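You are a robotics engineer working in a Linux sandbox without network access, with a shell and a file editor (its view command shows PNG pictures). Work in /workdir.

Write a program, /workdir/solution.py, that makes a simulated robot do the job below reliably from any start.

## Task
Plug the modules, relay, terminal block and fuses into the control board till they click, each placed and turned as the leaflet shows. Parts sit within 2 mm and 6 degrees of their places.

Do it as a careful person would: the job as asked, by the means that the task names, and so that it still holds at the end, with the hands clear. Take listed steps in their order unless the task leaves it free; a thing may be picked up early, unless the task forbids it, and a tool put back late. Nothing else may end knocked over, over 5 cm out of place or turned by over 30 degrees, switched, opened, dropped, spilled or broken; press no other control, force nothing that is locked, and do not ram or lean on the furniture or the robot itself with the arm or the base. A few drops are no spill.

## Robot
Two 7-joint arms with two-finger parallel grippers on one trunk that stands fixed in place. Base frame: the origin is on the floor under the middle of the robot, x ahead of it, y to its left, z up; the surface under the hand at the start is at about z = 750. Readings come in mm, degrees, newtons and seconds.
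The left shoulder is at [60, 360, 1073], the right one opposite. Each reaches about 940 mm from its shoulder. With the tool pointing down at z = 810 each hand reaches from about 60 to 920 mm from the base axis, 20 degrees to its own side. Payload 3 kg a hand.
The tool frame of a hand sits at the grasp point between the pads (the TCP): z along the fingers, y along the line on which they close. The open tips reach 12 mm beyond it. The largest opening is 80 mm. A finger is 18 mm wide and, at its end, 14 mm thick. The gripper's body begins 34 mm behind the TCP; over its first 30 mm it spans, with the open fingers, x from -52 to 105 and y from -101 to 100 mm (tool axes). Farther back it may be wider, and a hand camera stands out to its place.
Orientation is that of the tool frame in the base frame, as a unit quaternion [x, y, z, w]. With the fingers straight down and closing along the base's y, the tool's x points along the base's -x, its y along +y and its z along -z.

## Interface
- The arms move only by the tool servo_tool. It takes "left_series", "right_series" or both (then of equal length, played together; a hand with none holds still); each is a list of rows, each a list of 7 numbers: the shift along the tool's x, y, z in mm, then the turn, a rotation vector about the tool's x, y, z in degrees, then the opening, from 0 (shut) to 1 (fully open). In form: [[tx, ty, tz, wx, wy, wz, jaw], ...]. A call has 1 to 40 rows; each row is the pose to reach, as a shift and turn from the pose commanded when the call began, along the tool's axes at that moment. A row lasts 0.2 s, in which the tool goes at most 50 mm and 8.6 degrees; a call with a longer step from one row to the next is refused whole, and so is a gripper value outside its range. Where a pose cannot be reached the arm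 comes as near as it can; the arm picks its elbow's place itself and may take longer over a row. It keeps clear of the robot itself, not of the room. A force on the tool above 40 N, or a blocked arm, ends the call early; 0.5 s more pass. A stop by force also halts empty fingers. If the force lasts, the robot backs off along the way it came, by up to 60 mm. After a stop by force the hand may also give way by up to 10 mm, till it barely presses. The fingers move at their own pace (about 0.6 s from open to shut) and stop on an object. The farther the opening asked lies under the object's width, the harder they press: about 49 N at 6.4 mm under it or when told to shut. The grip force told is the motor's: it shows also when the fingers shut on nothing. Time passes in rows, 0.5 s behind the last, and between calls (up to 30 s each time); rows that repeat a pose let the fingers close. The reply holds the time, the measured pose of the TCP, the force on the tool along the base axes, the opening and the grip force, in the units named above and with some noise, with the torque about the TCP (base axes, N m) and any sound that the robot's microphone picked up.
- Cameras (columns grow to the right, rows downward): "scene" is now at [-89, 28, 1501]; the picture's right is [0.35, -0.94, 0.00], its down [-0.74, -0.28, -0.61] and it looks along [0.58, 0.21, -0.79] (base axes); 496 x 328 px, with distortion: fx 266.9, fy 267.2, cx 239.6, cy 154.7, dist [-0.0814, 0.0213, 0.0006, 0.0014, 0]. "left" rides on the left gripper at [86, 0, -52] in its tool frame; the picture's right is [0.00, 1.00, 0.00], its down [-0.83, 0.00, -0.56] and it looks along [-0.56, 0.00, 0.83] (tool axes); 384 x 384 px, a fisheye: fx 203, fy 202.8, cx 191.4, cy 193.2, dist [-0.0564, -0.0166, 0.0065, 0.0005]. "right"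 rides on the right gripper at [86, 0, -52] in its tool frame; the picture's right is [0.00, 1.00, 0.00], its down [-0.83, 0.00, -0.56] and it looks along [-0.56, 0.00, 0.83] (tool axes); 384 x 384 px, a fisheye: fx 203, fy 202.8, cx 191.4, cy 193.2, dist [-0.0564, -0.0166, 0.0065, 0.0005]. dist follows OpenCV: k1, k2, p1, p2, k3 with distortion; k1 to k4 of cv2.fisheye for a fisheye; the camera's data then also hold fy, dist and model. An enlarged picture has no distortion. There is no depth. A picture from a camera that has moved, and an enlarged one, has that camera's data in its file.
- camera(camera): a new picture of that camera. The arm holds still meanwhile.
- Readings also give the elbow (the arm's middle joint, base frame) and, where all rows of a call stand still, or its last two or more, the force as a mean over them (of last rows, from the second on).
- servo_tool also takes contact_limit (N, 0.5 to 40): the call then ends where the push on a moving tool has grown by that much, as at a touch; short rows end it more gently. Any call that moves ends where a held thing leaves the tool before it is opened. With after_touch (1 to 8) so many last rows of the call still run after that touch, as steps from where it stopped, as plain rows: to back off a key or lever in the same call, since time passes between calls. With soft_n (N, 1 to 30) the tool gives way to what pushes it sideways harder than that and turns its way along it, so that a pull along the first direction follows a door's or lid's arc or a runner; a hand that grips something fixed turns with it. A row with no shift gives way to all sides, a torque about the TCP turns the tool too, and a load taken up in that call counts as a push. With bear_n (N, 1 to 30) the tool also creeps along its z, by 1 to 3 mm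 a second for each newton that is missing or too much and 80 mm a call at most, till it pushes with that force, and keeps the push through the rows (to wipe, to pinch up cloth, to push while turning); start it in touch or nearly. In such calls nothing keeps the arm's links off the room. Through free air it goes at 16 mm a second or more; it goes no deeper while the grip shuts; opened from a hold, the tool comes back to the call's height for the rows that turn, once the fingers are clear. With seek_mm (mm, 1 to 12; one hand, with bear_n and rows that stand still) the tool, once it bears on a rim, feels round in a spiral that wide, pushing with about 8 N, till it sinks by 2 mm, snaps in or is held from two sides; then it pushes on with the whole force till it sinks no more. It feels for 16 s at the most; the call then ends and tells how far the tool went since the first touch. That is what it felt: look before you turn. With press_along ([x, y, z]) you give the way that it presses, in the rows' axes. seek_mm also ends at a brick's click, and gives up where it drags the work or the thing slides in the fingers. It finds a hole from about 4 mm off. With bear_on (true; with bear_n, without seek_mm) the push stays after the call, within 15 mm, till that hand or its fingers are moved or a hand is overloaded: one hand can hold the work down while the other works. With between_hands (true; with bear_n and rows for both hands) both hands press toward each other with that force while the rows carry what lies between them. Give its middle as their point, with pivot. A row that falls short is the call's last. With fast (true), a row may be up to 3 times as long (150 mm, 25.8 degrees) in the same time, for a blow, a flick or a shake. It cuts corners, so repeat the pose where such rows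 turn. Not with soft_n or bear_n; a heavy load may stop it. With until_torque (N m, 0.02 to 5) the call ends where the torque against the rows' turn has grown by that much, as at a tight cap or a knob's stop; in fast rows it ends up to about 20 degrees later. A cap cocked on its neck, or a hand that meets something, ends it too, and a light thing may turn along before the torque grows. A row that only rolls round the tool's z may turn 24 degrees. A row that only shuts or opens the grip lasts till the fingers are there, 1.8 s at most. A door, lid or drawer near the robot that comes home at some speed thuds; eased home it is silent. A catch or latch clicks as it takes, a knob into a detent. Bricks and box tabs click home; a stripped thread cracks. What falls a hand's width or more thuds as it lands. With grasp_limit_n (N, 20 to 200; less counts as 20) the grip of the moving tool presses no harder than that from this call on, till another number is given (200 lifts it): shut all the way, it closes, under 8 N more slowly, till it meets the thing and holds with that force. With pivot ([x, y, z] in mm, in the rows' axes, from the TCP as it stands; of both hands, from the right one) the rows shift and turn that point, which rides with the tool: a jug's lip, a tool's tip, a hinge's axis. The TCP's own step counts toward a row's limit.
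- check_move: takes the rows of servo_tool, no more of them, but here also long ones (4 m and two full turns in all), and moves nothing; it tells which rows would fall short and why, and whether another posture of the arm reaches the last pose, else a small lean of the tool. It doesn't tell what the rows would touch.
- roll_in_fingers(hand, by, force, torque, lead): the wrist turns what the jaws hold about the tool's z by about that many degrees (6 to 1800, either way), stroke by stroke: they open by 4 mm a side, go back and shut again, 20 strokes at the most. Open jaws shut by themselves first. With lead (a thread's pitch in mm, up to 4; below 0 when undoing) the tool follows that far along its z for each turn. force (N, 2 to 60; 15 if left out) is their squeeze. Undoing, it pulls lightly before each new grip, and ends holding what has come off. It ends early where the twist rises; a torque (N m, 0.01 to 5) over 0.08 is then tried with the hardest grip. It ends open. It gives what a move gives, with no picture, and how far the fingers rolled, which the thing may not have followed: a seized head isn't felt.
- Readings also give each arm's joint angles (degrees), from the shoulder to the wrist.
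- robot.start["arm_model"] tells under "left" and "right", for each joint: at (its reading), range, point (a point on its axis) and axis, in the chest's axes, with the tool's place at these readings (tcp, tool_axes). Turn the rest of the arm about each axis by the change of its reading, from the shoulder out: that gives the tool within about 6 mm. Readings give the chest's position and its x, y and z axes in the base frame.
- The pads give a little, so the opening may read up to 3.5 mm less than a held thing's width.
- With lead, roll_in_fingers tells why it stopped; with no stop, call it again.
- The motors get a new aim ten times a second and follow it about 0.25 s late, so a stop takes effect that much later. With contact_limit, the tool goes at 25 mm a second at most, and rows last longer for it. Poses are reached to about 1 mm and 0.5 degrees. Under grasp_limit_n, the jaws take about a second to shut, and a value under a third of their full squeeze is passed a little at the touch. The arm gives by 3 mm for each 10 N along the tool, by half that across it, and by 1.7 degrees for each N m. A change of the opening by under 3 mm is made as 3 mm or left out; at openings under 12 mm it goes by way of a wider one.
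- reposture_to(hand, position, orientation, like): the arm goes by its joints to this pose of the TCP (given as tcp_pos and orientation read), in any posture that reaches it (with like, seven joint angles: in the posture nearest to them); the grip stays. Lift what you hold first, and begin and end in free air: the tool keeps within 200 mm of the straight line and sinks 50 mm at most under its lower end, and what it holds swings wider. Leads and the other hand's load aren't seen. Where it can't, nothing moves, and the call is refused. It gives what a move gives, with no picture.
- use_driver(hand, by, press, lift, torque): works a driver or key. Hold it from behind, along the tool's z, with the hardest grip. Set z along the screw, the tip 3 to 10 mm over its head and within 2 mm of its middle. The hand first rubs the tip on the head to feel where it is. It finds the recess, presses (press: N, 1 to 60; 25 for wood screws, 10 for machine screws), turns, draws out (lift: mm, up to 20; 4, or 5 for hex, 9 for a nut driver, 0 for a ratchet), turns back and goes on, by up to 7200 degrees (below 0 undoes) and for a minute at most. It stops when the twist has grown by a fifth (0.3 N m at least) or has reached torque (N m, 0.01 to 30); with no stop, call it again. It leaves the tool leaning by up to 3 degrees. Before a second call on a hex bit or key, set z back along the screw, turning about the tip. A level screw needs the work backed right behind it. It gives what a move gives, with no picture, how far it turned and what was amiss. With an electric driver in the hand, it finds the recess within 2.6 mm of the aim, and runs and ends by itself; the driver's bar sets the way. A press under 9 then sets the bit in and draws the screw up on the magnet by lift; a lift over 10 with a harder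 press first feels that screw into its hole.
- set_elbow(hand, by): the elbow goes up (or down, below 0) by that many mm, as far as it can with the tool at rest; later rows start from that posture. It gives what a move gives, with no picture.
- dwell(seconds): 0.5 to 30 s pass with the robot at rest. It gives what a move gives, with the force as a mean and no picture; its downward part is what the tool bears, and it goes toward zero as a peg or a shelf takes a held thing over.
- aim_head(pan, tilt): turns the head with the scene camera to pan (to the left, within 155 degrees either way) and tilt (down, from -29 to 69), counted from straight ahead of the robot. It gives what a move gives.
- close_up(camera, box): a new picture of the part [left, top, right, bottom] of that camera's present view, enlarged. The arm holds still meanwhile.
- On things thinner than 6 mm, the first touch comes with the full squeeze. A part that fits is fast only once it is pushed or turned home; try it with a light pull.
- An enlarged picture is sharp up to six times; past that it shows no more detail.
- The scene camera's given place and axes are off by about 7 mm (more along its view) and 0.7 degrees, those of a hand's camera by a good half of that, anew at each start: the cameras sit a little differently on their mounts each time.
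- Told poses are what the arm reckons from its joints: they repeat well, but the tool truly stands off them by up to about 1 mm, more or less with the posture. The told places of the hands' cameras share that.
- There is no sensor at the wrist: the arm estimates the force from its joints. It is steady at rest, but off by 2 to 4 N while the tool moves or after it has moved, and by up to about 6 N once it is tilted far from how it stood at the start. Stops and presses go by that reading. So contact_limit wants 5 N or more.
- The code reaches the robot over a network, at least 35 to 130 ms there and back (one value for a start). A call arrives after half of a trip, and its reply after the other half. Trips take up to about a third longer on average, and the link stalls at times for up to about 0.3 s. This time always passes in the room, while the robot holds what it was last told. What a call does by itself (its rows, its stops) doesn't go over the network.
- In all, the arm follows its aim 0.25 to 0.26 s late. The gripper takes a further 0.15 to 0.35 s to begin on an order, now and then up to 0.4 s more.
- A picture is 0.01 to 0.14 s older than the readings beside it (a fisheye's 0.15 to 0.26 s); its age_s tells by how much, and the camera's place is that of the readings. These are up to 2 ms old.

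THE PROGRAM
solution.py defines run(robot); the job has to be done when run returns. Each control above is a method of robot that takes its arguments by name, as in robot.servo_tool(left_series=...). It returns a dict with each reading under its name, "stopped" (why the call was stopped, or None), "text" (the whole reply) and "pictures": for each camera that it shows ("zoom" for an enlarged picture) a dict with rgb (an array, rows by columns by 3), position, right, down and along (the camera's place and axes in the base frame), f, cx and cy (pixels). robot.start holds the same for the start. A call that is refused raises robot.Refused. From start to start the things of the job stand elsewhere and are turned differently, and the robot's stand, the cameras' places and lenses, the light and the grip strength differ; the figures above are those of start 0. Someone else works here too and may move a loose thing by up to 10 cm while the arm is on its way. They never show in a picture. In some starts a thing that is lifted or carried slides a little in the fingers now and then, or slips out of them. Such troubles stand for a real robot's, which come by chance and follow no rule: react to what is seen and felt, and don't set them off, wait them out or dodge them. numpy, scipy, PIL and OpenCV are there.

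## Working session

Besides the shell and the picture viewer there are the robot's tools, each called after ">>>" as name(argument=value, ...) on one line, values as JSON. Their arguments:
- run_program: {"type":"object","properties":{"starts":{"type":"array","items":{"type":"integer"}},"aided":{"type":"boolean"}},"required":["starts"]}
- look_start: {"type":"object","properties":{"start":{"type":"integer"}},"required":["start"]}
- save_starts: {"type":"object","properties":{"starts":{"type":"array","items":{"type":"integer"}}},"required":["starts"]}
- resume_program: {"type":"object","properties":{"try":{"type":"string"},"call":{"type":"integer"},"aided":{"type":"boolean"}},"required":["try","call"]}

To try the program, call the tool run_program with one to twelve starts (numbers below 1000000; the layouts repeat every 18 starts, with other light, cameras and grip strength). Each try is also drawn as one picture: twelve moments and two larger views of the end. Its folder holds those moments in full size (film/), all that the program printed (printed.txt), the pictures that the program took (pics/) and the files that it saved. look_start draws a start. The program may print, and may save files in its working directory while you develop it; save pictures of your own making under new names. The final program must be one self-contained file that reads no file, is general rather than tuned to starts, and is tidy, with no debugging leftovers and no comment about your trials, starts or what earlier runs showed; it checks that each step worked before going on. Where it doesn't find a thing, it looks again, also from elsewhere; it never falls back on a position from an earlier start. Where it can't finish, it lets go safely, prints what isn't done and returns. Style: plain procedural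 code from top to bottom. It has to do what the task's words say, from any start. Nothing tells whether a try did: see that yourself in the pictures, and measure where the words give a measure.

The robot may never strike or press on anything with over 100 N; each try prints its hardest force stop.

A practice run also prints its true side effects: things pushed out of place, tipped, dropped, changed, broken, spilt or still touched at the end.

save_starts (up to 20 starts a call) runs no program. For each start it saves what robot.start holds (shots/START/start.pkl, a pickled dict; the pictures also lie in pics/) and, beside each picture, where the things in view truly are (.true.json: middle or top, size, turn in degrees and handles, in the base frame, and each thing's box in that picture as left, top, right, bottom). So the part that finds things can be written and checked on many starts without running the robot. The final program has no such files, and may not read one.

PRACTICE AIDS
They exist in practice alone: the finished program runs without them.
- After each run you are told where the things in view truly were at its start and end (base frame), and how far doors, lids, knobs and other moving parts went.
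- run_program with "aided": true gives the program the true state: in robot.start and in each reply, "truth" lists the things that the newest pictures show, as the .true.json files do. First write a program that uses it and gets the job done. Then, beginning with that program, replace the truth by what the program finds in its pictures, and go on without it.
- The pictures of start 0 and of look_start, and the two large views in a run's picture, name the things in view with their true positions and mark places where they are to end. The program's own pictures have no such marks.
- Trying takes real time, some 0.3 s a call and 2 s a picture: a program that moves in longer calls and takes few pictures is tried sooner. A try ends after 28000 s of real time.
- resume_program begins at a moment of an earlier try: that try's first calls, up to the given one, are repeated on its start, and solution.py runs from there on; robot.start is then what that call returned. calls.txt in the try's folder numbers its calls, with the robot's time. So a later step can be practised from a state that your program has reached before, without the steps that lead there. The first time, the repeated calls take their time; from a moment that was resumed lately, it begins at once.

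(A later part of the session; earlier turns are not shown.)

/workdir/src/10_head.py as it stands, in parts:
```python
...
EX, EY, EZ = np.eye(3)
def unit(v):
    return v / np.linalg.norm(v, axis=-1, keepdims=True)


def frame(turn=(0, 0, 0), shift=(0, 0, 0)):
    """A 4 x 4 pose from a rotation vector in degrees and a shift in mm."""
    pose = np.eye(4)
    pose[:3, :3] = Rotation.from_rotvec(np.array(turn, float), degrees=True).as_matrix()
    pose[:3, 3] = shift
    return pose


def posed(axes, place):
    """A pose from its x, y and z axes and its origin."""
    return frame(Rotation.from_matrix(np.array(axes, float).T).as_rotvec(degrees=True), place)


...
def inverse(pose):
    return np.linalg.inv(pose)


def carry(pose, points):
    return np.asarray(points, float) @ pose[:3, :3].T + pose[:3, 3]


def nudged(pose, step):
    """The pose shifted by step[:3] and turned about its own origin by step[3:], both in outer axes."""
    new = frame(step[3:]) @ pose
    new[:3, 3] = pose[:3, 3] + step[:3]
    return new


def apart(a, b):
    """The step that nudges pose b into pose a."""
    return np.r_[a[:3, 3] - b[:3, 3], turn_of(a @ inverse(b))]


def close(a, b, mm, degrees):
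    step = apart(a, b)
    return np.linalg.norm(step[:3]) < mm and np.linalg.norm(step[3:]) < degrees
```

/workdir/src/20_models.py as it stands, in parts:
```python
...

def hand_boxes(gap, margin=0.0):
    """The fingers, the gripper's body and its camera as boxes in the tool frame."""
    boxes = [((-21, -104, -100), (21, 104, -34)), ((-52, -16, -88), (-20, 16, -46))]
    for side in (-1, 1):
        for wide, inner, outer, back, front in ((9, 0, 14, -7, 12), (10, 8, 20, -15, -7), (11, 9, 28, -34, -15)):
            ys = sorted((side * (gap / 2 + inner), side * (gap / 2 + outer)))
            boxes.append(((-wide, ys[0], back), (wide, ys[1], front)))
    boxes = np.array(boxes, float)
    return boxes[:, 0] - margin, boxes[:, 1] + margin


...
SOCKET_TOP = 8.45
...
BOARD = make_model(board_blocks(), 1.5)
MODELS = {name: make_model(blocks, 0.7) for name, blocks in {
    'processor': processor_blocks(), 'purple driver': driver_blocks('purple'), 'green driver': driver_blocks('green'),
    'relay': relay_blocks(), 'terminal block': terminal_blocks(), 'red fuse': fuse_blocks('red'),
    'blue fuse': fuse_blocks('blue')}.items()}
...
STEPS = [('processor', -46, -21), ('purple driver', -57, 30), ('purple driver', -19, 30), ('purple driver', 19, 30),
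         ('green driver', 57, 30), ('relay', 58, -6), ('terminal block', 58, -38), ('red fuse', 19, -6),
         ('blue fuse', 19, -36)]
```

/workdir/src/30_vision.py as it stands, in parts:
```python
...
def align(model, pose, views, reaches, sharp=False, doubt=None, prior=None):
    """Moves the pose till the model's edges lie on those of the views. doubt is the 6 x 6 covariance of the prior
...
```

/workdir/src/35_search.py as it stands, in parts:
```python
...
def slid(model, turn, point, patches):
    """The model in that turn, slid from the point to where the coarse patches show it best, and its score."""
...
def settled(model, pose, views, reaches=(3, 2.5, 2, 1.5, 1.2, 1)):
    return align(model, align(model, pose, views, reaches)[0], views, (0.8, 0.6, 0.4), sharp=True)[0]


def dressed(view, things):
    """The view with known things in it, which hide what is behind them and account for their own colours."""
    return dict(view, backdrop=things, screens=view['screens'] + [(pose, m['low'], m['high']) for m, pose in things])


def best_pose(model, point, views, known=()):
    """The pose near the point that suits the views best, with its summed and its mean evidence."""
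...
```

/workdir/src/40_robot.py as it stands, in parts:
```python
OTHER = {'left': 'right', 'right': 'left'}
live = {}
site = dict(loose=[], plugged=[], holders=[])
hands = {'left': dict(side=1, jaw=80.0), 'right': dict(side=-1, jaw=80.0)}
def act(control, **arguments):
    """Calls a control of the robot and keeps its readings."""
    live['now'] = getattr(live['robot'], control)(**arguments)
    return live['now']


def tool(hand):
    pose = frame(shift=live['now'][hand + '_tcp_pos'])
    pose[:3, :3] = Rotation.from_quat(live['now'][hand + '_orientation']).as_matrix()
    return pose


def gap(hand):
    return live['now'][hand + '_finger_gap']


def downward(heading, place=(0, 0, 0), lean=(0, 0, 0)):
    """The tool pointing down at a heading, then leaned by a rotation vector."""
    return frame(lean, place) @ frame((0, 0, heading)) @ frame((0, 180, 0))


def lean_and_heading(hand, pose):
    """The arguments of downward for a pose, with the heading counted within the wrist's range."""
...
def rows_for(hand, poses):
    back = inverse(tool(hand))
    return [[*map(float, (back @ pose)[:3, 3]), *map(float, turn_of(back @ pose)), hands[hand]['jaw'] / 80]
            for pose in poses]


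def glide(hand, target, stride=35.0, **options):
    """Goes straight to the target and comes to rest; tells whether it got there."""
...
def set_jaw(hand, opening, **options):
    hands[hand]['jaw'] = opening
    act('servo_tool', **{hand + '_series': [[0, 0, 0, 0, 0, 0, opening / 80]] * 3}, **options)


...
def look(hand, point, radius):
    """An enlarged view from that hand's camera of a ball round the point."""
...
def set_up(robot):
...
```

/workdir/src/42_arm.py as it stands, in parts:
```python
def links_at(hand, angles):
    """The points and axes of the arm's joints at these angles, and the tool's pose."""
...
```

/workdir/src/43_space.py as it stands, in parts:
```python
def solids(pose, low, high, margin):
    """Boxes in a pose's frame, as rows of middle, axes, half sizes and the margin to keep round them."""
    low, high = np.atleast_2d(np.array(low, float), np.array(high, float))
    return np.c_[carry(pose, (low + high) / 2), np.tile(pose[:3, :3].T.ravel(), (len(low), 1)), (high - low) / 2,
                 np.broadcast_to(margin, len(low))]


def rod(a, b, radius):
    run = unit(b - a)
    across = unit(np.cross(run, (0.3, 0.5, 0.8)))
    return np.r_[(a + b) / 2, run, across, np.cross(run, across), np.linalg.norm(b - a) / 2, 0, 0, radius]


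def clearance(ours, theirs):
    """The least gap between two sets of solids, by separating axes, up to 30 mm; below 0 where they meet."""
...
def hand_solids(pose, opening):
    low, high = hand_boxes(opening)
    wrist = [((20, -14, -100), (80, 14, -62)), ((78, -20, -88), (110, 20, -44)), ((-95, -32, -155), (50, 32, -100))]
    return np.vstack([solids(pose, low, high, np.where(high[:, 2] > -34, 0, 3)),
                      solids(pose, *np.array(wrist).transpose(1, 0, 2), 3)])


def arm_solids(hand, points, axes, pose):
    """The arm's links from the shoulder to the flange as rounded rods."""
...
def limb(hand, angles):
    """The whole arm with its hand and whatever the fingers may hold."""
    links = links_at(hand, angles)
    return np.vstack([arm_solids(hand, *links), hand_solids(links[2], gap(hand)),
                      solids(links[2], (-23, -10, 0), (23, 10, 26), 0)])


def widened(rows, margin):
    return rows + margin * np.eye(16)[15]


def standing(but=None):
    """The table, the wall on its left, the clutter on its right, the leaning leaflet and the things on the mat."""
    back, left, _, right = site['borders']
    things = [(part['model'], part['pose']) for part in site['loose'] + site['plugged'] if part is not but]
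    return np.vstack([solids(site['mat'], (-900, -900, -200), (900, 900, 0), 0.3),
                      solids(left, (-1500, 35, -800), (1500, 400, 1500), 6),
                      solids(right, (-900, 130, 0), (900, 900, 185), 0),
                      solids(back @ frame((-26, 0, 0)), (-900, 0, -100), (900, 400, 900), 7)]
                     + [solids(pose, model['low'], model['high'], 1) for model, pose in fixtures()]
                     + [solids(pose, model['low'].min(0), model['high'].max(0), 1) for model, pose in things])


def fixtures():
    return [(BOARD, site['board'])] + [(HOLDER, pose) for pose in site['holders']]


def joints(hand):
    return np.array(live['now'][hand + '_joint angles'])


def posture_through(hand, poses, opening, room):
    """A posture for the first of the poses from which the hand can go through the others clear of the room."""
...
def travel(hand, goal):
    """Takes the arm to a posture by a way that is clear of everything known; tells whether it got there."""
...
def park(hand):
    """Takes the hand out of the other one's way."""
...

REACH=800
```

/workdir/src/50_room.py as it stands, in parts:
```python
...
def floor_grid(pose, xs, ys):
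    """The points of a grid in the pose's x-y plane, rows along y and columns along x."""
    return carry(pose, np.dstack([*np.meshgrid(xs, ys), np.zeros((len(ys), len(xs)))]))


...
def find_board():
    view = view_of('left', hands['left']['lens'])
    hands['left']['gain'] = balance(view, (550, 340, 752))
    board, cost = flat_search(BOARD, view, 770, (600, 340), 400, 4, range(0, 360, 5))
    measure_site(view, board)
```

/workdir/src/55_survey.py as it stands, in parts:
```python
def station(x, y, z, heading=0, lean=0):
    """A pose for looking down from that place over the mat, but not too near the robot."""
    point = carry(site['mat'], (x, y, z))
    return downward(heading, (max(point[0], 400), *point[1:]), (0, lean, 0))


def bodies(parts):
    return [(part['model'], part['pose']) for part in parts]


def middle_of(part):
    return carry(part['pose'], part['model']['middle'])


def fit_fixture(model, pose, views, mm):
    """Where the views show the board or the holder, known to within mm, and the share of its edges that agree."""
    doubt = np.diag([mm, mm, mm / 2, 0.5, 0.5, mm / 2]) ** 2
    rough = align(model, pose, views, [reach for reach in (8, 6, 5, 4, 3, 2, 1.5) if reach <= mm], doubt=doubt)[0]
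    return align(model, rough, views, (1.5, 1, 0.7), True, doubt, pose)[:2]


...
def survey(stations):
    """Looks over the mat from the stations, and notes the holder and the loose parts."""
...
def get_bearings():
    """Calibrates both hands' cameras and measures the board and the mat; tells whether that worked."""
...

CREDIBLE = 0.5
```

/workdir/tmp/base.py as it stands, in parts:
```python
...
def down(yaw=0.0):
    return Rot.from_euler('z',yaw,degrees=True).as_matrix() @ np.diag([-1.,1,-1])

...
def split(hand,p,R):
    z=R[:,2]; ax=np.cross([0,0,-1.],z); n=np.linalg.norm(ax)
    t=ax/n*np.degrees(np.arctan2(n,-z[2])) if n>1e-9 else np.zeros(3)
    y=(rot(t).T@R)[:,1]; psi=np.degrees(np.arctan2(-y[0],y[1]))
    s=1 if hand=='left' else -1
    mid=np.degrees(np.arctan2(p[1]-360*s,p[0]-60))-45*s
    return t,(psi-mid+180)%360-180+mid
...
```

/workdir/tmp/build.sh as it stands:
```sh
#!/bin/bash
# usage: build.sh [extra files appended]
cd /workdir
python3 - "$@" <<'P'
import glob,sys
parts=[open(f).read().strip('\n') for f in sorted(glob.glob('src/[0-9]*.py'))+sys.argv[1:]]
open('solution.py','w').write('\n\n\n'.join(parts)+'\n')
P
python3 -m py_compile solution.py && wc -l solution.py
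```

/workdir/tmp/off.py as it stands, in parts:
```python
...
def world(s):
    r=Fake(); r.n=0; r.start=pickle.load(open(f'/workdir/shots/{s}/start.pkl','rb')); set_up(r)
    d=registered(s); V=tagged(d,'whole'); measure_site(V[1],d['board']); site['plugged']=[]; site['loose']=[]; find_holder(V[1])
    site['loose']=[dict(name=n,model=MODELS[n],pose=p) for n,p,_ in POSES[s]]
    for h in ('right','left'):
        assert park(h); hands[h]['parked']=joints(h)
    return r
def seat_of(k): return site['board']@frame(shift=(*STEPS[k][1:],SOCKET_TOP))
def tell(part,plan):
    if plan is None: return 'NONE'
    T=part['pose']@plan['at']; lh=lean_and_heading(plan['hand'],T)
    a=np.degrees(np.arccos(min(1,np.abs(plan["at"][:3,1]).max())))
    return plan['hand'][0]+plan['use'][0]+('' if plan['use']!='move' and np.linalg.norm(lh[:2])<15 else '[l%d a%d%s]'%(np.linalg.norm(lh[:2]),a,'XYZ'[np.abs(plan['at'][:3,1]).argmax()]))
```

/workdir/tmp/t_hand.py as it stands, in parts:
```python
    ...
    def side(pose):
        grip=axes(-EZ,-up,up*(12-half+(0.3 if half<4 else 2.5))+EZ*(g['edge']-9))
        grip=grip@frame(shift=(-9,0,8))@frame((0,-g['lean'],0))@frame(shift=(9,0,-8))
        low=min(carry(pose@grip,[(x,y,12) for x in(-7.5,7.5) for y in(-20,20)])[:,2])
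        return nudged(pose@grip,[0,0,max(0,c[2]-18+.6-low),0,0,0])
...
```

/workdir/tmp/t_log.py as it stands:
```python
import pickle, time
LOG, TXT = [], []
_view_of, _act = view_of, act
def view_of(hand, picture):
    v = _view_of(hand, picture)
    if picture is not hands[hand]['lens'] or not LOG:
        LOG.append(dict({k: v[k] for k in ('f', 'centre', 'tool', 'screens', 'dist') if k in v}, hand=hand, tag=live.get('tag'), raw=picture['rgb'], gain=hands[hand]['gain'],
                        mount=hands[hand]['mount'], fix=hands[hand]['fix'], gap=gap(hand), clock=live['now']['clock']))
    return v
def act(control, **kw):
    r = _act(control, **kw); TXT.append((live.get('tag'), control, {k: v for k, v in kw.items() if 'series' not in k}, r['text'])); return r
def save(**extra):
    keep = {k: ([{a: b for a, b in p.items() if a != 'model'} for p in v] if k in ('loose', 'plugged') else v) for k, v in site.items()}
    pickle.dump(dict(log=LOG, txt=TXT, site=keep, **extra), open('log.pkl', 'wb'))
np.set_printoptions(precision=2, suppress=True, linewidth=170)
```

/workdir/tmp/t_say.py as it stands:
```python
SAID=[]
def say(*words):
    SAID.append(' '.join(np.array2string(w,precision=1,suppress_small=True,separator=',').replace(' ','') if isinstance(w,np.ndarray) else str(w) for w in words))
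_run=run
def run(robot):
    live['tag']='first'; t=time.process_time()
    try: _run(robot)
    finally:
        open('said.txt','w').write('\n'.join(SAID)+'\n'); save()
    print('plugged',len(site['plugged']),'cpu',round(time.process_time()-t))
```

View /workdir/tmp/a.png

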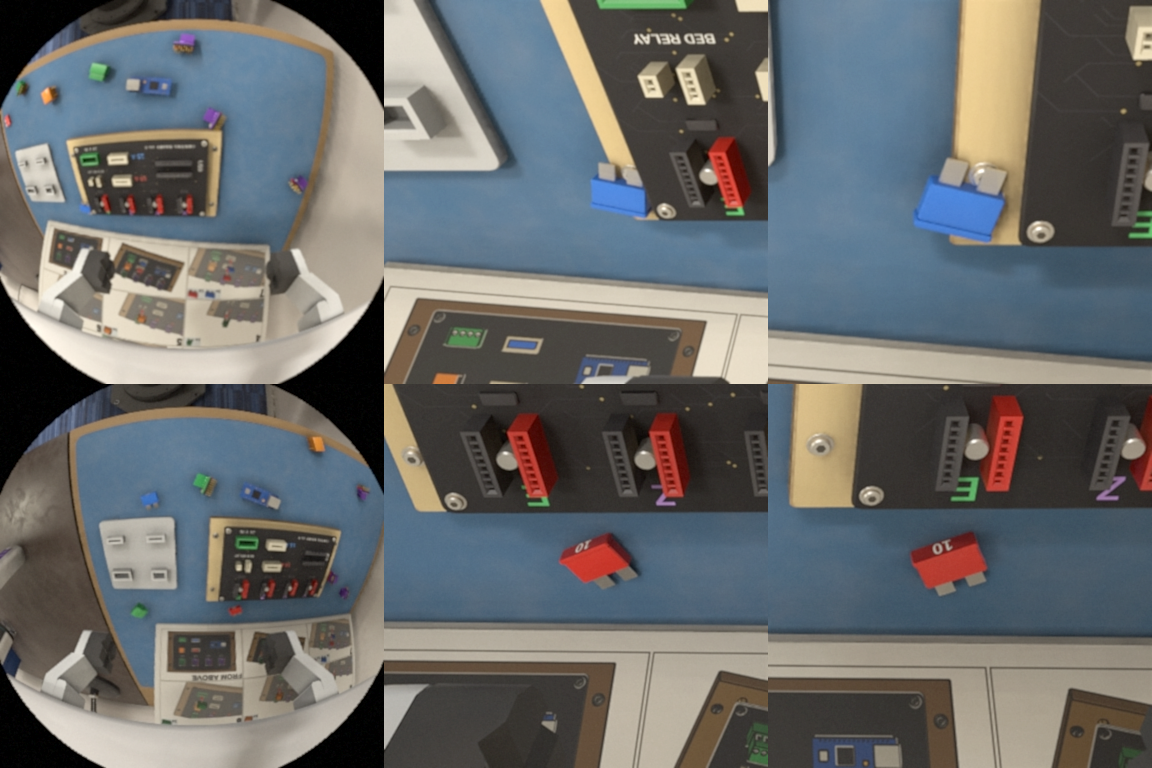

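```bash
cd /workdir
cp -r src tmp/src_ctx4
cat > src/60_grips.py <<'E'
# For each kind of part: how far up it the giving pads reach, how far down it the taking tips reach, and the headings
# at which those may take it.
HOLDS = {'processor': (4.0, 0.7, (0, 180)), 'driver': (5.5, 7.5, (90, -90, 0, 180)),
         'relay': (6.0, 8.0, (0, 180, 90, -90)), 'block': (4.5, 6.5, (90, -90, 0, 180)), 'fuse': (4.8, 7.3, (0, 180))}
HOVER, NEAR = 70, 26


def holds(part):
    return HOLDS[part['name'].split()[-1]]


def backed(pose, mm):
    return pose @ frame(shift=(0, 0, -mm))


def raised(pose, mm):
    return frame(shift=(0, 0, mm)) @ pose


def heights(part):
    return carry(part['pose'], part['model']['points'])[:, 2]


def rested(part):
    """The part set exactly on the mat, unless it lies on something higher."""
    height = heights(part).min() - site['mat'][2, 3]
    return dict(part, pose=raised(part['pose'], -height)) if height < 2.5 else part


def tip_height(pose, opening):
    return carry(pose, [(x, y * (opening / 2 + 14), 12) for x in (-9, 9) for y in (-1, 1)])[:, 2].min()


def grip_at(part, pose, use, spare):
    """The tool's pose in the part's frame, moved sideways onto the middle of what lies between the pads."""
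    points = carry(inverse(pose) @ part['pose'], part['model']['points'])
    ys = points[(np.abs(points[:, 0]) < 10) & (points[:, 2] < 12.3), 1]
    return dict(at=inverse(part['pose']) @ pose @ frame(shift=(0, (ys.max() + ys.min()) / 2, 0)), use=use,
                width=np.ptp(ys), opening=max(np.ptp(ys) + 2 * spare, 13))


def off_the_floor(part, pose, opening):
    return raised(pose, max(0, heights(part).min() + 0.5 - tip_height(pose, opening)))


def top_grips(part, room):
    """The grips from which the left hand can plug the part in."""
    _, tip, headings = holds(part)
    grips = [grip_at(part, part['pose'] @ downward(heading, (0, 0, tip + 12)), 'plug', 5) for heading in headings]
    grips = [grip for grip in grips if plugging(seat_for(part), grip['at'], grip['width'], room) is not None]
    return grips + [dict(grip, opening=grip['opening'] - 4) for grip in grips if grip['opening'] > 17]


def side_grips(part):
    """The grips on the foot of a part that lies on its side, which leave its top free for the other hand."""
    k = np.abs(part['pose'][2, :2]).argmax()
    up, half = np.eye(3)[k] * np.sign(part['pose'][2, k]), part['model']['high'][:, k].max()
    thick = half > 4
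    corner = posed([-EZ, np.cross(up, EZ), -up], up * (4 - half + 2.5 * thick) + holds(part)[0] * EZ)
    for rise, lean, spare in itertools.product((0, 3.5, 7) if thick else [0], (10, 20) if thick else [0], (5, 2.5)):
        pose = part['pose'] @ frame(shift=up * rise) @ corner @ frame((0, -lean, 0)) @ frame(shift=(9, 0, -8))
        grip = grip_at(part, pose, 'give', spare)
        yield grip_at(part, off_the_floor(part, part['pose'] @ grip['at'], grip['opening']), 'give', spare)


def loose_grips(part):
    """Any grips that will do for moving the part, the surest first."""
    model, axes = part['model'], part['pose'][:3, :3]
    low, high = np.maximum(model['low'].min(0), (-99, -99, 0)), model['high'].max(0)
    body = carry(part['pose'], low + (high - low) * (np.indices((6, 6, 6)).reshape(3, -1).T + 0.5) / 6)
    level = axes[:, np.abs(axes[2]).argmin()]
    headings = np.degrees(np.arctan2(level[1], level[0])) + np.arange(0, 360, 10)
    upturned, scored = axes[2, 2] < -0.7, []
    for heading, tilt, lean in itertools.product(headings, (0, -15, 15), (0, -13, -25, -33, 15, 30, 43)):
        turn = downward(heading, body.mean(0)) @ frame((tilt, 0, 0)) @ frame((0, lean, 0))
        askew = np.degrees(np.arccos(np.minimum(np.abs(turn[:3, 1] @ axes), 1)))
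        for along, rise in itertools.product((0, -5, 5), (0, 1.5, 5, 10)) if askew.min() < 46 else []:
            pose = raised(off_the_floor(part, turn @ frame(shift=(along, 0, -3)), 30), rise)
            local = carry(inverse(pose), body)
            bite = ((np.abs(local[:, 0]) < 9) & (local[:, 2] < 12)).mean()
            if bite > 0.25:
                awkward = (askew + (0, 0, 25)).min() + abs(lean + 20 * upturned) / 4 + abs(tilt) / 2
                scored.append((awkward - 40 * bite, pose))
    for _, pose in sorted(scored, key=lambda item: item[0]):
        yield from (grip_at(part, pose, 'move', spare) for spare in (5, 2.5))


def rooms_for(part):
    """For each hand, all that it has to keep clear of with the other arm parked."""
    return {hand: np.vstack([standing(part), widened(limb(OTHER[hand], hands[OTHER[hand]]['parked']), 15)])
            for hand in hands}


def plugging(seat, at, width, room):
    """The left arm's posture over the socket from which it can plug the part in and let go, or None."""
    return posture_through('left', [raised(seat @ at, mm) for mm in (45, 20, 0)], width + 6, room)


def reaching(hand, part, grip, room):
    """The plan by which the hand can come into the grip, or None. Where there is room it starts a little aside,
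    which gives its camera a second line of sight."""
    pose, plan = rested(part)['pose'] @ grip['at'], None
    for aside in (0, 20, 40):
        way = [pose @ frame(shift=(-aside * share, 0, -mm))
               for mm, share in ((HOVER, 1), (48, 0.5), (NEAR, 0), (12, 0), (0, 0))]
        posture = posture_through(hand, way, grip['opening'], room)
        if posture is None:
            break
        plan = dict(grip, hand=hand, pose=part['pose'] @ grip['at'], start=way[0], posture=posture)
    return plan


def direct_ways(part, rooms):
    """The hands and grips that lead on to the socket without putting the part down."""
    upright = part['pose'][2, 2]
    if upright > 0.85:
        yield from (('left', grip) for grip in top_grips(part, rooms['left']))
    elif abs(upright) < 0.7:
        yield from (('right', grip) for grip in side_grips(rested(part)))


def moving_ways(part):
    for grip in loose_grips(rested(part)):
        yield from ((hand, grip) for hand in ('right', 'left'))


def first_plan(part, ways, rooms, like=None):
    """The plan for the first of the ways that has room, or None. With like, only ways much like that plan count."""
    for hand, grip in ways:
        if like is None or ((hand, grip['use']) == (like['hand'], like['use'])
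                            and close(part['pose'] @ grip['at'], like['pose'], 15, 15)):
            plan = reaching(hand, part, grip, widened(rooms[hand], -1.5 if like else 0))
            if plan is not None:
                return plan
    return None


def plan_pick(part, like=None):
    rooms = rooms_for(part)
    return first_plan(part, itertools.chain(direct_ways(part, rooms), moving_ways(part)), rooms, like)


def plan_move(part, like=None):
    return first_plan(part, moving_ways(part), rooms_for(part), like)


def plan_taking(part, grips, giver, like=None):
    """The left hand's plan for taking the part out of the right one, whose links are given, or None."""
    room = np.vstack([standing(), arm_solids('right', *giver), widened(hand_solids(giver[2], gap('right')), -2.5)])
    return first_plan(part, [('left', grip) for grip in grips], {'left': room}, like)


def plan_offering(part, held):
    """The right arm's posture in which it offers the part, low over the mat, or None."""
    rooms = rooms_for(part)
    grips = top_grips(part, rooms['left'])
    places = itertools.product((80, 110), (-110, -60), (100, 150, 50, 200, 0))
    for (z, y, x), swing, lean in itertools.product(places, (0, -25, 25), (45, 55)):
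        pose = frame((0, 0, swing), carry(site['mat'], (x, y, z))) @ downward(90, lean=(lean, 0, 0))
        posture = posture_through('right', [pose, backed(pose, 60)], 34, rooms['right'])
        if posture is not None and plan_taking(dict(part, pose=pose @ held), grips, links_at('right', posture)):
            return posture
    return None


def elbow_room(place, room):
    """How far the nearest thing on the table is from a place on it, up to 60 mm."""
    return clearance(rod(place + 5 * EZ, place + 20 * EZ, 30)[None], room[1:]) + 30


def free_places(part, room):
    """The places on the mat with room for the part, those that suit both arms first."""
    places = floor_grid(site['mat'], np.arange(-200, 231, 20.0), np.arange(-145, 100, 20.0)).reshape(-1, 3)
    left, right = (np.linalg.norm((places - hands[hand]['shoulder'])[:, :2], axis=1) for hand in ('left', 'right'))
    cost = np.linalg.norm(places - carry(site['mat'], (130, -115, 0)), axis=1)
    cost += 2 * np.maximum(right - 720, 0) + 3 * np.maximum(370 - left, 0) * (part['pose'][2, 2] > 0.7)
    return [place for place in places[cost.argsort()] if elbow_room(place, room) > part['model']['radius'] + 18][:25]


def plan_setting_down(hand, part, held):
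    """A place from which the part can be picked up properly: the posture over it and the tool's pose there, or None.
    A part that stands on its head is laid down tipped, so that it settles on its side."""
    rooms = rooms_for(part)
    tips = (65, 50) if part['pose'][2, 2] < -0.7 else (0,)
    turns = (0, 45, -45, 90, -90, 135, -135, 180)
    for fussy, tip, place, turn in itertools.product((True, False), tips, free_places(part, rooms[hand]), turns):
        laid = dict(part, pose=frame((0, 0, turn)) @ part['pose'] @ inverse(held) @ frame((0, tip, 0)) @ held)
        laid['pose'][:3, 3] += place - (*middle_of(laid)[:2], heights(laid).min())
        if fussy and not first_plan(laid, itertools.islice(direct_ways(laid, rooms), 2), rooms):
            continue
        pose = laid['pose'] @ inverse(held)
        posture = posture_through(hand, [raised(pose, mm) for mm in (45, 20, 4)], gap(hand) + 10, rooms[hand])
        if posture is not None:
            return posture, pose
    return None


def open_ways(part):
    """The level shifts by which the part can slide without meeting anything, those that end in the open first."""
    room, scored = standing(part), []
    for length, heading in itertools.product((25, 45), range(0, 360, 15)):
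        shift = carry(frame((0, 0, heading)), length * EX)
        spare = [clearance(solids(frame(shift=share * shift + 3 * EZ) @ part['pose'], *bounds(part['model']), 0), room[1:])
                 for share in np.linspace(0, 1, 6)]
        end = np.r_[(middle_of(part) + shift)[:2], site['mat'][2, 3]]
        inward = -max(carry(inverse(border), end)[1] for border in site['borders'])
        if min(spare) > min(spare[0], 0) - 1 and inward > 25:
            scored.append((min(elbow_room(end, room), 35) + min(inward, 90) / 2 + spare[-1] / 10, shift))
    return [shift for _, shift in sorted(scored, key=lambda item: -item[0])[:6]]


def dragging_ways(part, rooms):
    """The hands and poses in which shut fingertips can bear on the part's top and draw it into the open."""
    top = np.r_[middle_of(part)[:2], heights(part).max()]
    ways = itertools.product(open_ways(part), (0, -15, 15, -30, 30), (0, 5), range(0, 360, 15), hands)
    for shift, lean, ahead, heading, hand in ways:
        pose = downward(heading, top + ahead * unit(shift)) @ frame((0, lean, 0))
        pose = pose @ frame(shift=(9 * np.sign(lean), 0, -12))
        drawn = [frame(shift=share * shift) @ pose for share in (0, 0.5, 1)]
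        if posture_through(hand, drawn, 0, rooms[hand]) is not None:
            yield hand, dict(at=inverse(part['pose']) @ pose, use='drag', opening=0, shift=shift)


def plan_drag(part, like=None):
    rooms = rooms_for(part)
    return first_plan(part, dragging_ways(rested(part), rooms), rooms, like)


def in_the_way(part):
    """Whether the part lies on the board, or where the parts plugged in would leave no way to grip it."""
    beyond = (np.abs(carry(inverse(site['board']), middle_of(part))[:2]) - (85, 55)).max()
    if beyond < 0 or beyond > 50:
        return beyond < 0
    filled = [solids(seat_of(step), *bounds(MODELS[STEPS[step][0]]), 3) for step in range(len(STEPS))]
    return not first_plan(part, moving_ways(part), {hand: np.vstack([room, *filled])
                                                    for hand, room in rooms_for(part).items()})
E
cat > src/70_work.py <<'E'
def say(*words):
    pass


def view_part(hand, part):
    """An enlarged view of the part, with the things round it marked as known."""
    near = [other for other in site['loose'] + site['plugged']
            if other is not part and np.linalg.norm(middle_of(other) - middle_of(part)) < 90]
    return dressed(look(hand, middle_of(part), part['model']['radius'] + 10), fixtures() + bodies(near))


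def locate(part, views):
    """Sets the part's pose by the views; tells whether they show it at all."""
    pose, _, mean = best_pose(part['model'], middle_of(part), views, [part['pose']])
    if 'fuse' in part['name'] and pose[:3, 0] @ part['pose'][:3, 0] < 0:
        pose = pose @ frame((0, 0, 180))
    say('locate', len(views), apart(pose, part['pose']), round(mean, 2), 'low %.1f tilt %.0f' % (heights(dict(part, pose=pose)).min() - site['mat'][2, 3], np.degrees(np.arccos(pose[2, 2]))))
    if mean > CREDIBLE:
        part['pose'] = pose
    return mean > CREDIBLE


def holding(plan):
    """Whether the fingers stand as far apart as the plan's grip should make them."""
    width = gap(plan['hand'])
    return width > 2 and (plan['use'] == 'move' or abs(width + 1.2 - plan['width']) < 3)


def gripped(part, plan):
    """The part's pose in the frame of the tool, whose pads have squared and centred it."""
    planned = inverse(plan['at'])
    return nudged(planned, apart(inverse(tool(plan['hand'])) @ part['pose'], planned) * (1, 0, 1, 0, 1, 0))


def back_off(hand, mm):
    glide(hand, backed(tool(hand), mm))


def feel_to(hand, pose):
    """Goes slowly to the pose or to a touch; it tries twice, as the felt force may jump in free air."""
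    return any(glide(hand, pose, contact_limit=limit) for limit in (7, 9))


def clear_away(hand):
    """Parks the hand, first drawing it back if it is down among things."""
    for _ in range(3):
        if park(hand):
            return True
        glide(hand, raised(backed(tool(hand), 25), 15), contact_limit=15)
    return False


def approach(part, planner, alone=True):
    """Brings a hand close to the part, looking and planning anew on the way; gives the plan, or None."""
    plan = planner(part)
    for _ in range(4):
        if plan is None:
            say('no plan')
            return None
        hand = plan['hand']
        say('plan', hand, plan['use'], lean_and_heading(hand, plan['pose']), round(plan.get('width', 0), 1), 'aside %.0f' % (inverse(plan['pose']) @ plan['start'])[0, 3], carry(inverse(site['mat']), middle_of(part)))
        if (alone and not clear_away(OTHER[hand])) or not travel(hand, plan['posture']):
            say('no way')
            clear_away(hand)
            return None
        set_jaw(hand, plan['opening'])
        views = [view_part(hand, part)]
        if not locate(part, views):
            return None
        plan = planner(part, plan) or planner(part)
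        if plan is None or plan['hand'] != hand or not close(plan['start'], tool(hand), 30, 18):
            continue
        hands[hand]['jaw'] = plan['opening']
        feel_to(hand, backed(plan['pose'], NEAR))
        found = locate(part, views + [view_part(hand, part)])
        plan = planner(part, plan) if found else None
        if plan is not None and close(backed(plan['pose'], NEAR), tool(hand), 10, 12):
            return plan
        back_off(hand, HOVER - NEAR)
        plan = planner(part) if found else None
    return None


def close_on(part, plan):
    """Slides the open fingers round the part, down to the floor if it is low, and shuts them. Draws back and tells
    so if they do not hold it."""
    hand, pose = plan['hand'], plan['pose']
    low = plan['use'] != 'plug' and tip_height(pose, plan['opening']) < heights(part).min() + 1
    if abs(hands[hand]['jaw'] - plan['opening']) > 1.5:
        set_jaw(hand, plan['opening'])
    glide(hand, backed(pose, 20), contact_limit=12)
    feel_to(hand, backed(pose, -2.5 * low))
    say('down', apart(tool(hand), pose), 'low' * bool(low), live['now']['stopped'] and 'stop')
    if close(tool(hand), pose, 4, 3):
        set_jaw(hand, 0)
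        say('gap', gap(hand), round(plan['width'], 1))
        if holding(plan):
            return True
        set_jaw(hand, plan['opening'])
    back_off(hand, 50)
    return False


def set_down(hand, part, held):
    """Lays the part, turned as its pose has it, on a free place of the mat and lets go; tells whether it got there."""
    plan = plan_setting_down(hand, part, held) if gap(hand) > 2 else None
    if plan is not None and travel(hand, plan[0]):
        glide(hand, raised(plan[1], 14))
    if gap(hand) > 2:
        feel_to(hand, raised(tool(hand), site['mat'][2, 3] - 4 - heights(dict(part, pose=tool(hand) @ held)).min()))
    carried = gap(hand) > 2
    if carried:
        site['loose'].append(dict(part, pose=tool(hand) @ held))
    say('set down' if carried else 'LOST', carry(inverse(site['mat']), tool(hand)[:3, 3]), gap(hand), plan is None and 'unplanned')
    set_jaw(hand, gap(hand) + 12)
    back_off(hand, 50)
    return carried


def hand_over(part, held):
    """Passes the part from the right hand to the left; gives the left's plan and the part's pose in it, or None."""
    if not travel('right', plan_offering(part, held)):
        say('not offered')
        return None
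    offered = tool('right') @ held
    grips, part = top_grips(part, standing()), dict(part, pose=offered)

    def planner(part, like=None):
        # The two arms' reckonings differ a little, so the giver is taken to stand where the part is seen.
        giver = frame(shift=np.clip(apart(part['pose'], offered)[:3], -3, 3)) @ tool('right')
        return plan_taking(part, grips, (*links_at('right', joints('right'))[:2], giver), like)

    for _ in range(2):
        plan = approach(part, planner, alone=False) if gap('right') > 2 else None
        if plan is not None and close_on(part, plan):
            say('offered off', apart(part['pose'], offered))
            set_jaw('right', gap('right') + 12)
            back_off('right', 60)
            clear_away('right')
            return plan, gripped(part, plan)
    clear_away('left')
    return None


def in_hand(part, held):
    """Where the left hand's camera shows the part to be between the pads, in which it may have slid."""
    model = part['model']
    view = look('left', carry(tool('left') @ held, model['middle']), model['radius'] + 8)
    pose, axes = view['tool'] @ held, np.kron(np.eye(2), view['tool'][:3, :3])
    loose, tight = (axes @ np.diag(doubts) ** 2 @ axes.T
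                    for doubts in ((3, 0.3, 3, 0.5, 5, 0.5), (0.25, 0.1, 0.25, 0.2, 0.8, 0.2)))
    rough = align(model, pose, [view], (3, 2.5, 2, 1.5, 1.2, 1), doubt=loose)[0]
    pose, agreed, _ = align(model, rough, [view], (0.8, 0.6, 0.4, 0.3), True, tight, pose)
    say('held', apart(inverse(view['tool']) @ pose, held), round(agreed, 2))
    return inverse(view['tool']) @ pose


def push_home(part, seat, held):
    """Feels the pins into their holes and presses the part home; tells whether it clicked."""
    pins, still = -part['model']['low'][:, 2].min(), [[0.0] * 7] * 3
    live['clicked'] = False
    glide('left', raised(tool('left'), -5), contact_limit=5)
    say('touch', apart(tool('left') @ held, seat))
    for harder in (False, True):
        act('servo_tool', left_series=still, bear_n=30, seek_mm=1.5)
        off = apart(tool('left') @ held, seat)
        say('seek', off, live['clicked'], (live['now']['stopped'] or '')[29:60], live['now'].get('the left tool went since the first touch'))
        if live['clicked'] or off[2] > pins - 1.5 or np.linalg.norm(off[:2]) > 2.2 or gap('left') < 2:
            break
        if harder:
            depths = np.linspace(1, 13, 13)
            act('servo_tool', left_series=rows_for('left', [raised(tool('left'), -mm) for mm in depths]), contact_limit=38)
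            say('harder', apart(tool('left') @ held, seat), live['clicked'], live['now']['left_wrist_force'], live['now']['stopped'])
    return live['clicked']


def plug_in(part, held, plan):
    """Plugs the held part into its socket, lets go and draws back; tells whether it clicked."""
    model, board = part['model'], site['board']
    socket, pins = inverse(board) @ seat_for(part), -model['low'][:, 2].min()
    if not travel('left', plugging(board @ socket, inverse(held), plan['width'], widened(standing(), -1.5))):
        say('no way to socket')
        return False
    for offset in ((0, 0), (0, 0), (1.3, 0), (-1.3, 0), (0, 1), (0, -1)):
        glide('left', raised(board @ socket, pins + 10) @ inverse(held))
        if not holding(plan):
            break
        held = in_hand(part, held)
        view = look('left', (board @ socket)[:3, 3], 45)
        view = dressed(view, bodies(site['plugged']) + [(model, view['tool'] @ held)])
        seen, agreed = fit_fixture(BOARD, board, [view], 3)
        say('board', apart(seen @ socket, board @ socket), round(agreed, 2))
        board = seen if agreed > 0.6 else board
        if plugging(board @ socket, inverse(held), plan['width'], widened(standing(), -2.5)) is None:
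            say('badly held')
            break
        for height in (pins + 5, pins + 2):
            glide('left', raised(board @ socket, height) @ inverse(held) @ frame(shift=(*offset, 0)))
        if push_home(part, board @ socket, held):
            hands['left']['jaw'] = gap('left') + 8
            act('servo_tool', left_series=rows_for('left', [raised(tool('left'), -1)] * 4))
            glide('left', raised(tool('left'), 35))
            say('end', apart(settled(model, board @ socket, [view_part('left', dict(part, pose=board @ socket))]), board @ socket))
            glide('left', raised(tool('left'), 25))
            site['plugged'].append(dict(part, pose=site['board'] @ socket))
            return True
        glide('left', raised(tool('left'), 12))
    glide('left', raised(tool('left'), 30))
    return False


def advance(part, planner):
    """Takes the part one stage on: into its socket if it is gripped for that, else to a better place. Tells whether
    its place is known afterwards."""
    plan = approach(part, planner)
    if plan is None or not close_on(part, plan):
        return False
    held = gripped(part, plan)
    site['loose'] = [other for other in site['loose'] if other is not part]
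    back_off(plan['hand'], 50)
    taken = hand_over(part, held) if plan['use'] == 'give' and holding(plan) else None
    if taken:
        (plan, held), part = taken, dict(part, pose=seat_for(part))
    return (plan['use'] == 'plug' and holding(plan) and plug_in(part, held, plan)) or set_down(plan['hand'], part, held)


def drag(part):
    """Draws a part that cannot be gripped where it lies into the open, under the shut fingertips."""
    plan = approach(part, plan_drag)
    if plan is not None:
        hand = plan['hand']
        feel_to(hand, backed(plan['pose'], -5))
        say('drag', apart(tool(hand), plan['pose']), plan['shift'])
        drawn = [frame(shift=share * plan['shift']) @ tool(hand) for share in np.linspace(0, 1, 12)]
        act('servo_tool', **{hand + '_series': rows_for(hand, drawn)}, bear_n=5)
        say('dragged', apart(tool(hand), plan['pose']), live['now']['stopped'])
        back_off(hand, 60)


def work_on(name):
    """Does the next thing toward plugging in a part of that name; tells whether all places are still known."""
    parts = [part for part in site['loose'] if part['name'] == name]
    parts.sort(key=lambda part: np.linalg.norm(middle_of(part) - hands['right']['shoulder']))
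    if not parts:
        say('not seen')
        return False
    for other in site['loose']:
        if other is not parts[0] and not other.get('checked'):
            other['checked'] = True
            if in_the_way(other) and plan_move(other):
                say('in the way', other['name'])
                return advance(other, plan_move)
    for part in parts:
        if plan_pick(part):
            return advance(part, plan_pick)
    for other in site['loose']:
        if other is not parts[0] and np.linalg.norm(middle_of(other) - middle_of(parts[0])) < 50 and plan_move(other):
            say('neighbour', other['name'])
            return advance(other, plan_move)
    drag(parts[0])
    return False
E
cat > src/90_run.py <<'E'
def run(robot):
    set_up(robot)
    find_board()
    if not get_bearings():
        print('Could not get my bearings.')
        return
    stations = [station(-70, -45, 180), station(120, -45, 180)]
    survey(stations)
    for done, (name, *_) in enumerate(STEPS):
        for _ in range(10):
            live['tag'] = '%d %s' % (done, name)
            say('=====', name, round(live['now']['clock']))
            if not work_on(name):
                clear_away('right')
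                survey(stations)
            if len(site['plugged']) > done:
                break
        else:
            print('Not plugged in:', ', '.join(step[0] for step in STEPS[done:]))
            break
    clear_away('right')
    clear_away('left')
E
python3 - <<'E'
import re
def sub(f,a,b):
    s=open(f).read(); assert a in s,(f,a); open(f,'w').write(s.replace(a,b))
sub('src/40_robot.py',"""    live['now'] = getattr(live['robot'], control)(**arguments)
""","""    live['now'] = getattr(live['robot'], control)(**arguments)
    live['clicked'] = live.get('clicked') or 'snap' in live['now'].get('heard', '')
""")
sub('src/43_space.py',"solids(pose, model['low'].min(0), model['high'].max(0), 1)","solids(pose, *bounds(model), 1)")
sub('src/43_space.py',"\n\nREACH=800","")
sub('src/43_space.py',"def solids(pose","REACH = 800\n\n\ndef solids(pose")
sub('src/20_models.py',"def hand_boxes(","def bounds(model):\n    return model['low'].min(0), model['high'].max(0)\n\n\ndef hand_boxes(")
sub('src/55_survey.py',"\n\nCREDIBLE = 0.5","")
sub('src/55_survey.py',"def station(","CREDIBLE = 0.5\n\n\ndef station(")
sub('src/55_survey.py',"def fit_fixture(",'''def seat_of(step):
    return site['board'] @ frame(shift=(*STEPS[step][1:], SOCKET_TOP))


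def seat_for(part):
    """The pose in which the part is to end: in the first empty socket for its kind."""
    return seat_of([name for name, _, _ in STEPS].index(part['name'], len(site['plugged'])))


def fit_fixture(''')
E
cat > tmp/q4.py <<'E'
exec(open('/workdir/tmp/off.py').read())
def job(s):
    world(s); t=time.time(); out=['way:'+','.join(p['name'][:2] for p in site['loose'] if in_the_way(p))]
    for k,(name,_,_) in enumerate(STEPS):
        part=max((p for p in site['loose'] if p['name']==name),key=lambda p:-p['pose'][1,3]); o=name[:2]+':'
        for _ in range(2):
            plan=plan_pick(part); o+=tell(part,plan)[:2]
            if plan is None:
                t1=time.time(); g=plan_drag(part); o+='drag'+(str((g['hand'],g['shift'].round(),lean_and_heading(g['hand'],g['pose']).round(),round(time.time()-t1))) if g else 'NO'); break
            o+='%d'%round(-(inverse(plan['pose'])@plan['start'])[0,3]/10)
            if plan['use']=='plug': break
            live['now']=dict(live['now'],**{plan['hand']+'_finger_gap':plan['width']})
            held=inverse(plan['at']); site['loose']=[p for p in site['loose'] if p is not part]
            if plan['use']=='give':
                h=plan_offering(part,held)
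                if h is None: o+='NOH'
                else:
                    G=links_at('right',h); p=carry(inverse(site['mat']),G[2][:3,3]); q=dict(part,pose=G[2]@held)
                    g=plan_taking(q,top_grips(q,standing()),G)
                    o+='(%s%.0f,%d)'%('' if abs(p-(100,-110,80)).max()<3 else str(p.round()),lean_and_heading('left',seat_of(k)@g['at'])[3],round(-(inverse(g['pose'])@g['start'])[0,3]/10))
                break
            r=plan_setting_down(plan['hand'],part,held)
            if r is None: o+='NOPUT'; break
            part['pose']=r[1]@held; site['loose'].append(part); o+='>'
        out.append(o); live['now']=dict(live['now'],left_finger_gap=30,right_finger_gap=30)
        site['loose']=[p for p in site['loose'] if p is not part]; site['plugged'].append(dict(part,pose=seat_of(k)))
    return ' '.join([str(s)]+out+['%.0fs'%(time.time()-t)])
with Pool(2) as p: print('\n'.join(p.map(job,list(map(int,sys.argv[1:])) or range(18),1)))
E
sed -i '/^def seat_of/d' tmp/off.py; python3 tmp/q4.py 1 4 7 11 12 15
```

```text
1 way: pr:lp4 pu:rg4(-0,4) pu:lm4>rg4(-0,4) pu:lm2>rg4(-0,4) gr:lm4>rg4(-0,4) re:rg4(90,4) te:lm4>rg4(0,4) re:lm4>rg4(90,4) bl:lm4>rm4> 7s
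4 way: pr:lp4 pu:rg4(0,4) pu:rg4(0,4) pu:lm4>rg4(-0,4) gr:rg4(-0,4) re:rm4>rm4> te:rm4>rg4(-0,4) re:rg4(90,4) bl:rg4(-90,4) 5s
7 way:re pr:lp4 pu:lm4>rg4(-0,4) pu:lm4>rg4(-0,4) pu:lm0>rg2(0,4) gr:rg4(0,4) re:rg4(90,4) te:rm0>rg4(0,4) re:NOdragNO bl:rm4>rg4(90,4) 11s
11 way:bl pr:lp4 pu:rm4>rg4(-0,4) pu:lm4>rg4(-0,4) pu:lm2>rg4(-0,4) gr:rg4(-0,4) re:rg4(90,4) te:rg4(0,4) re:rg4(-90,4) bl:NOdrag('left', array([-39., -23.,   0.]), array([0., 0., 0., 0.]), 0) 10s
12 way: pr:lp4 pu:rg4(0,4) pu:lm0>rg4(-0,4) pu:lm0>rg4(-0,4) gr:rg4(0,4) re:rg4(90,4) te:rm4>rg4(0,4) re:rg4(90,4) bl:lm4>rg4(90,4) 5s
15 way: pr:rm4>rm4> pu:rg4(-0,4) pu:lm4>rg4(-180,4) pu:lm4>rg4(-0,4) gr:lm4>rg4(-0,4) re:rg4(90,4) te:rm4>rg4(-0,4) re:rm4>rg4(90,4) bl:rm4>rg4(90,4) 34s
```

```bash
cd /workdir && cat > tmp/q9.py <<'E'
exec(open('/workdir/tmp/off.py').read())
world(15); part=[p for p in site['loose'] if p['name']=='processor'][0]
print(site['mat'][:3,3],hands['left']['shoulder'],[ (p['name'][:2],carry(inverse(site['mat']),middle_of(p))[:2].round()) for p in site['loose']],[carry(inverse(site['mat']),h[:3,3]).round() for h in site['holders']])
room=standing(part)
for y in range(100,-170,-20):
    print('%4d'%y,' '.join('%3d/%d'%(elbow_room(p,room),np.linalg.norm((p-hands['left']['shoulder'])[:2])/10) for p in (carry(site['mat'],(x,y,0)) for x in range(-200,261,30))))
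E
python3 tmp/q9.py
```

```text
[447. 430. 752.] [  60.   359.9 1072.9] [('pu', array([ 58., -75.])), ('pu', array([ 155., -115.])), ('pu', array([-118.,    0.])), ('gr', array([-36., -83.])), ('pr', array([ 226., -126.])), ('re', array([271.,  47.])), ('bl', array([273.,  16.])), ('re', array([ 107., -161.])), ('te', array([  58., -138.]))] [array([192., -10.,   0.])]
 100  34/55  30/54  25/53  21/51  17/50  13/50   8/49   4/49   0/48  -3/48  -7/48 -12/49 -16/49 -20/50 -24/50 -28/51
  80  52/53  47/52  42/51  17/50  16/49  16/48  16/47  16/47  16/46  14/46   9/46   5/47   1/47  -2/48  -6/49 -11/50
  60  60/52  60/50  38/49   8/48  -3/47  -3/46  -3/45  -3/45  -3/44  -3/44  -1/44  21/45  16/45  14/46  10/47   6/48
  40  60/50  50/48  28/47   8/46  -5/45  -5/44  -5/43  -5/43  -5/42  -5/42  -1/42  12/43   0/43   0/44   0/45   9/46
  20  60/48  43/47  14/45   8/44  -5/43  -5/42  -5/41  -5/41  -5/40  -5/40  -1/40  12/41  -4/41   0/42  -3/43   8/44
   0  60/47  36/45   8/44  -5/42  -5/41  -5/40  -5/39  -5/39  -5/38  -5/38  -1/38  12/39   0/39   0/40   0/41   9/42
 -20  60/45  39/43  14/42   5/40  -5/39  -5/38  -5/37  -5/37  -5/36  -5/36  -1/36  12/37   0/37   0/38   0/39   9/40
 -40  60/43  49/42  33/40   8/39  -5/37  -5/36  -5/35  -5/35  -5/34  -5/34  -1/34  12/35   0/35   0/36   0/37   9/39
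 -60  60/42  60/40  38/38   8/37  -3/35  -3/34  -3/33  -3/33  -3/32  -3/32  -1/32  12/33   0/33   0/34   0/35   9/37
 -80  60/40  60/38  42/37  19/35  16/34   0/32   1/31  16/31   5/30   1/30  16/30  21/31  17/31  16/32  16/34  19/35
-100  60/39  60/37  53/35  36/33  31/32   8/31  12/30  33/29  14/28   9/28  34/28  17/29   1/30  22/31  36/32  36/33
-120  60/37  60/35  60/33  56/32  44/30  23/29  27/28  36/27   9/26   6/26  26/26   7/27  -4/28  19/29  48/30  56/32
-140  60/36  60/34  60/32  60/30  56/28  41/27  43/26  36/25   6/24   0/24   7/24  15/25  10/26  31/27  55/28  60/30
-160  60/35  60/33  60/30  60/28  60/27  60/25  60/24  37/23  12/22  10/22  -3/22  11/23  27/24  44/25  60/27  60/28
```

```bash
cd /workdir && python3 - <<'E'
def sub(f,a,b):
    s=open(f).read(); assert a in s,(f,a); open(f,'w').write(s.replace(a,b))
sub('src/60_grips.py',"""    return [place for place in places[cost.argsort()] if elbow_room(place, room) > part['model']['radius'] + 18][:25]
""","""    spare = np.array([elbow_room(place, room) for place in places]) - part['model']['radius']
    cost += 4 * np.maximum(20 - spare, 0)
    return [places[k] for k in cost.argsort() if spare[k] > 6][:25]
""")
sub('src/60_grips.py',"np.arange(-200, 231, 20.0), np.arange(-145, 100, 20.0)","np.arange(-200, 241, 20.0), np.arange(-145, 100, 15.0)")
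E
python3 tmp/q4.py 15 3 10 2; tmp/build.sh tmp/t_log.py tmp/t_say.py
```

```text
15 way: pr:rm4>lp0 pu:rg4(-0,4) pu:lm4>rg4(-180,4) pu:lm4>rg4(0,4) gr:lm4>rg4(0,4) re:rg4(90,4) te:rm4>rg4(-0,4) re:rm4>rg4(90,4) bl:rm4>rg4(90,4) 20s
3 way: pr:lp4 pu:rg4(0,4) pu:lm4>rg4(-0,4) pu:lm4>rg4(-0,4) gr:lm4>rg4(-0,4) re:rg4(90,4) te:lm4>rg4(-0,4) re:rg4(90,4) bl:lm2>rg4(90,4) 6s
10 way:re pr:lp4 pu:rg4(0,4) pu:lm4>rg4(-0,4) pu:lm4>rg4(-0,4) gr:lm4>rg4(0,4) re:rm0>rg4(90,4) te:rm4>rg4(-0,4) re:lm4>rg4(-90,4) bl:rg4(90,4) 11s
2 way: pr:lp4 pu:lm4>rg4(-0,4) pu:lm4>rg4(-0,4) pu:lm4>rg4(-0,4) gr:rg4(0,4) re:rm4>rg4(90,4) te:rm4>rg4(-0,4) re:lm4>rg4(90,4) bl:rm4>rg4(-90,4) 8s
1585 solution.py
```

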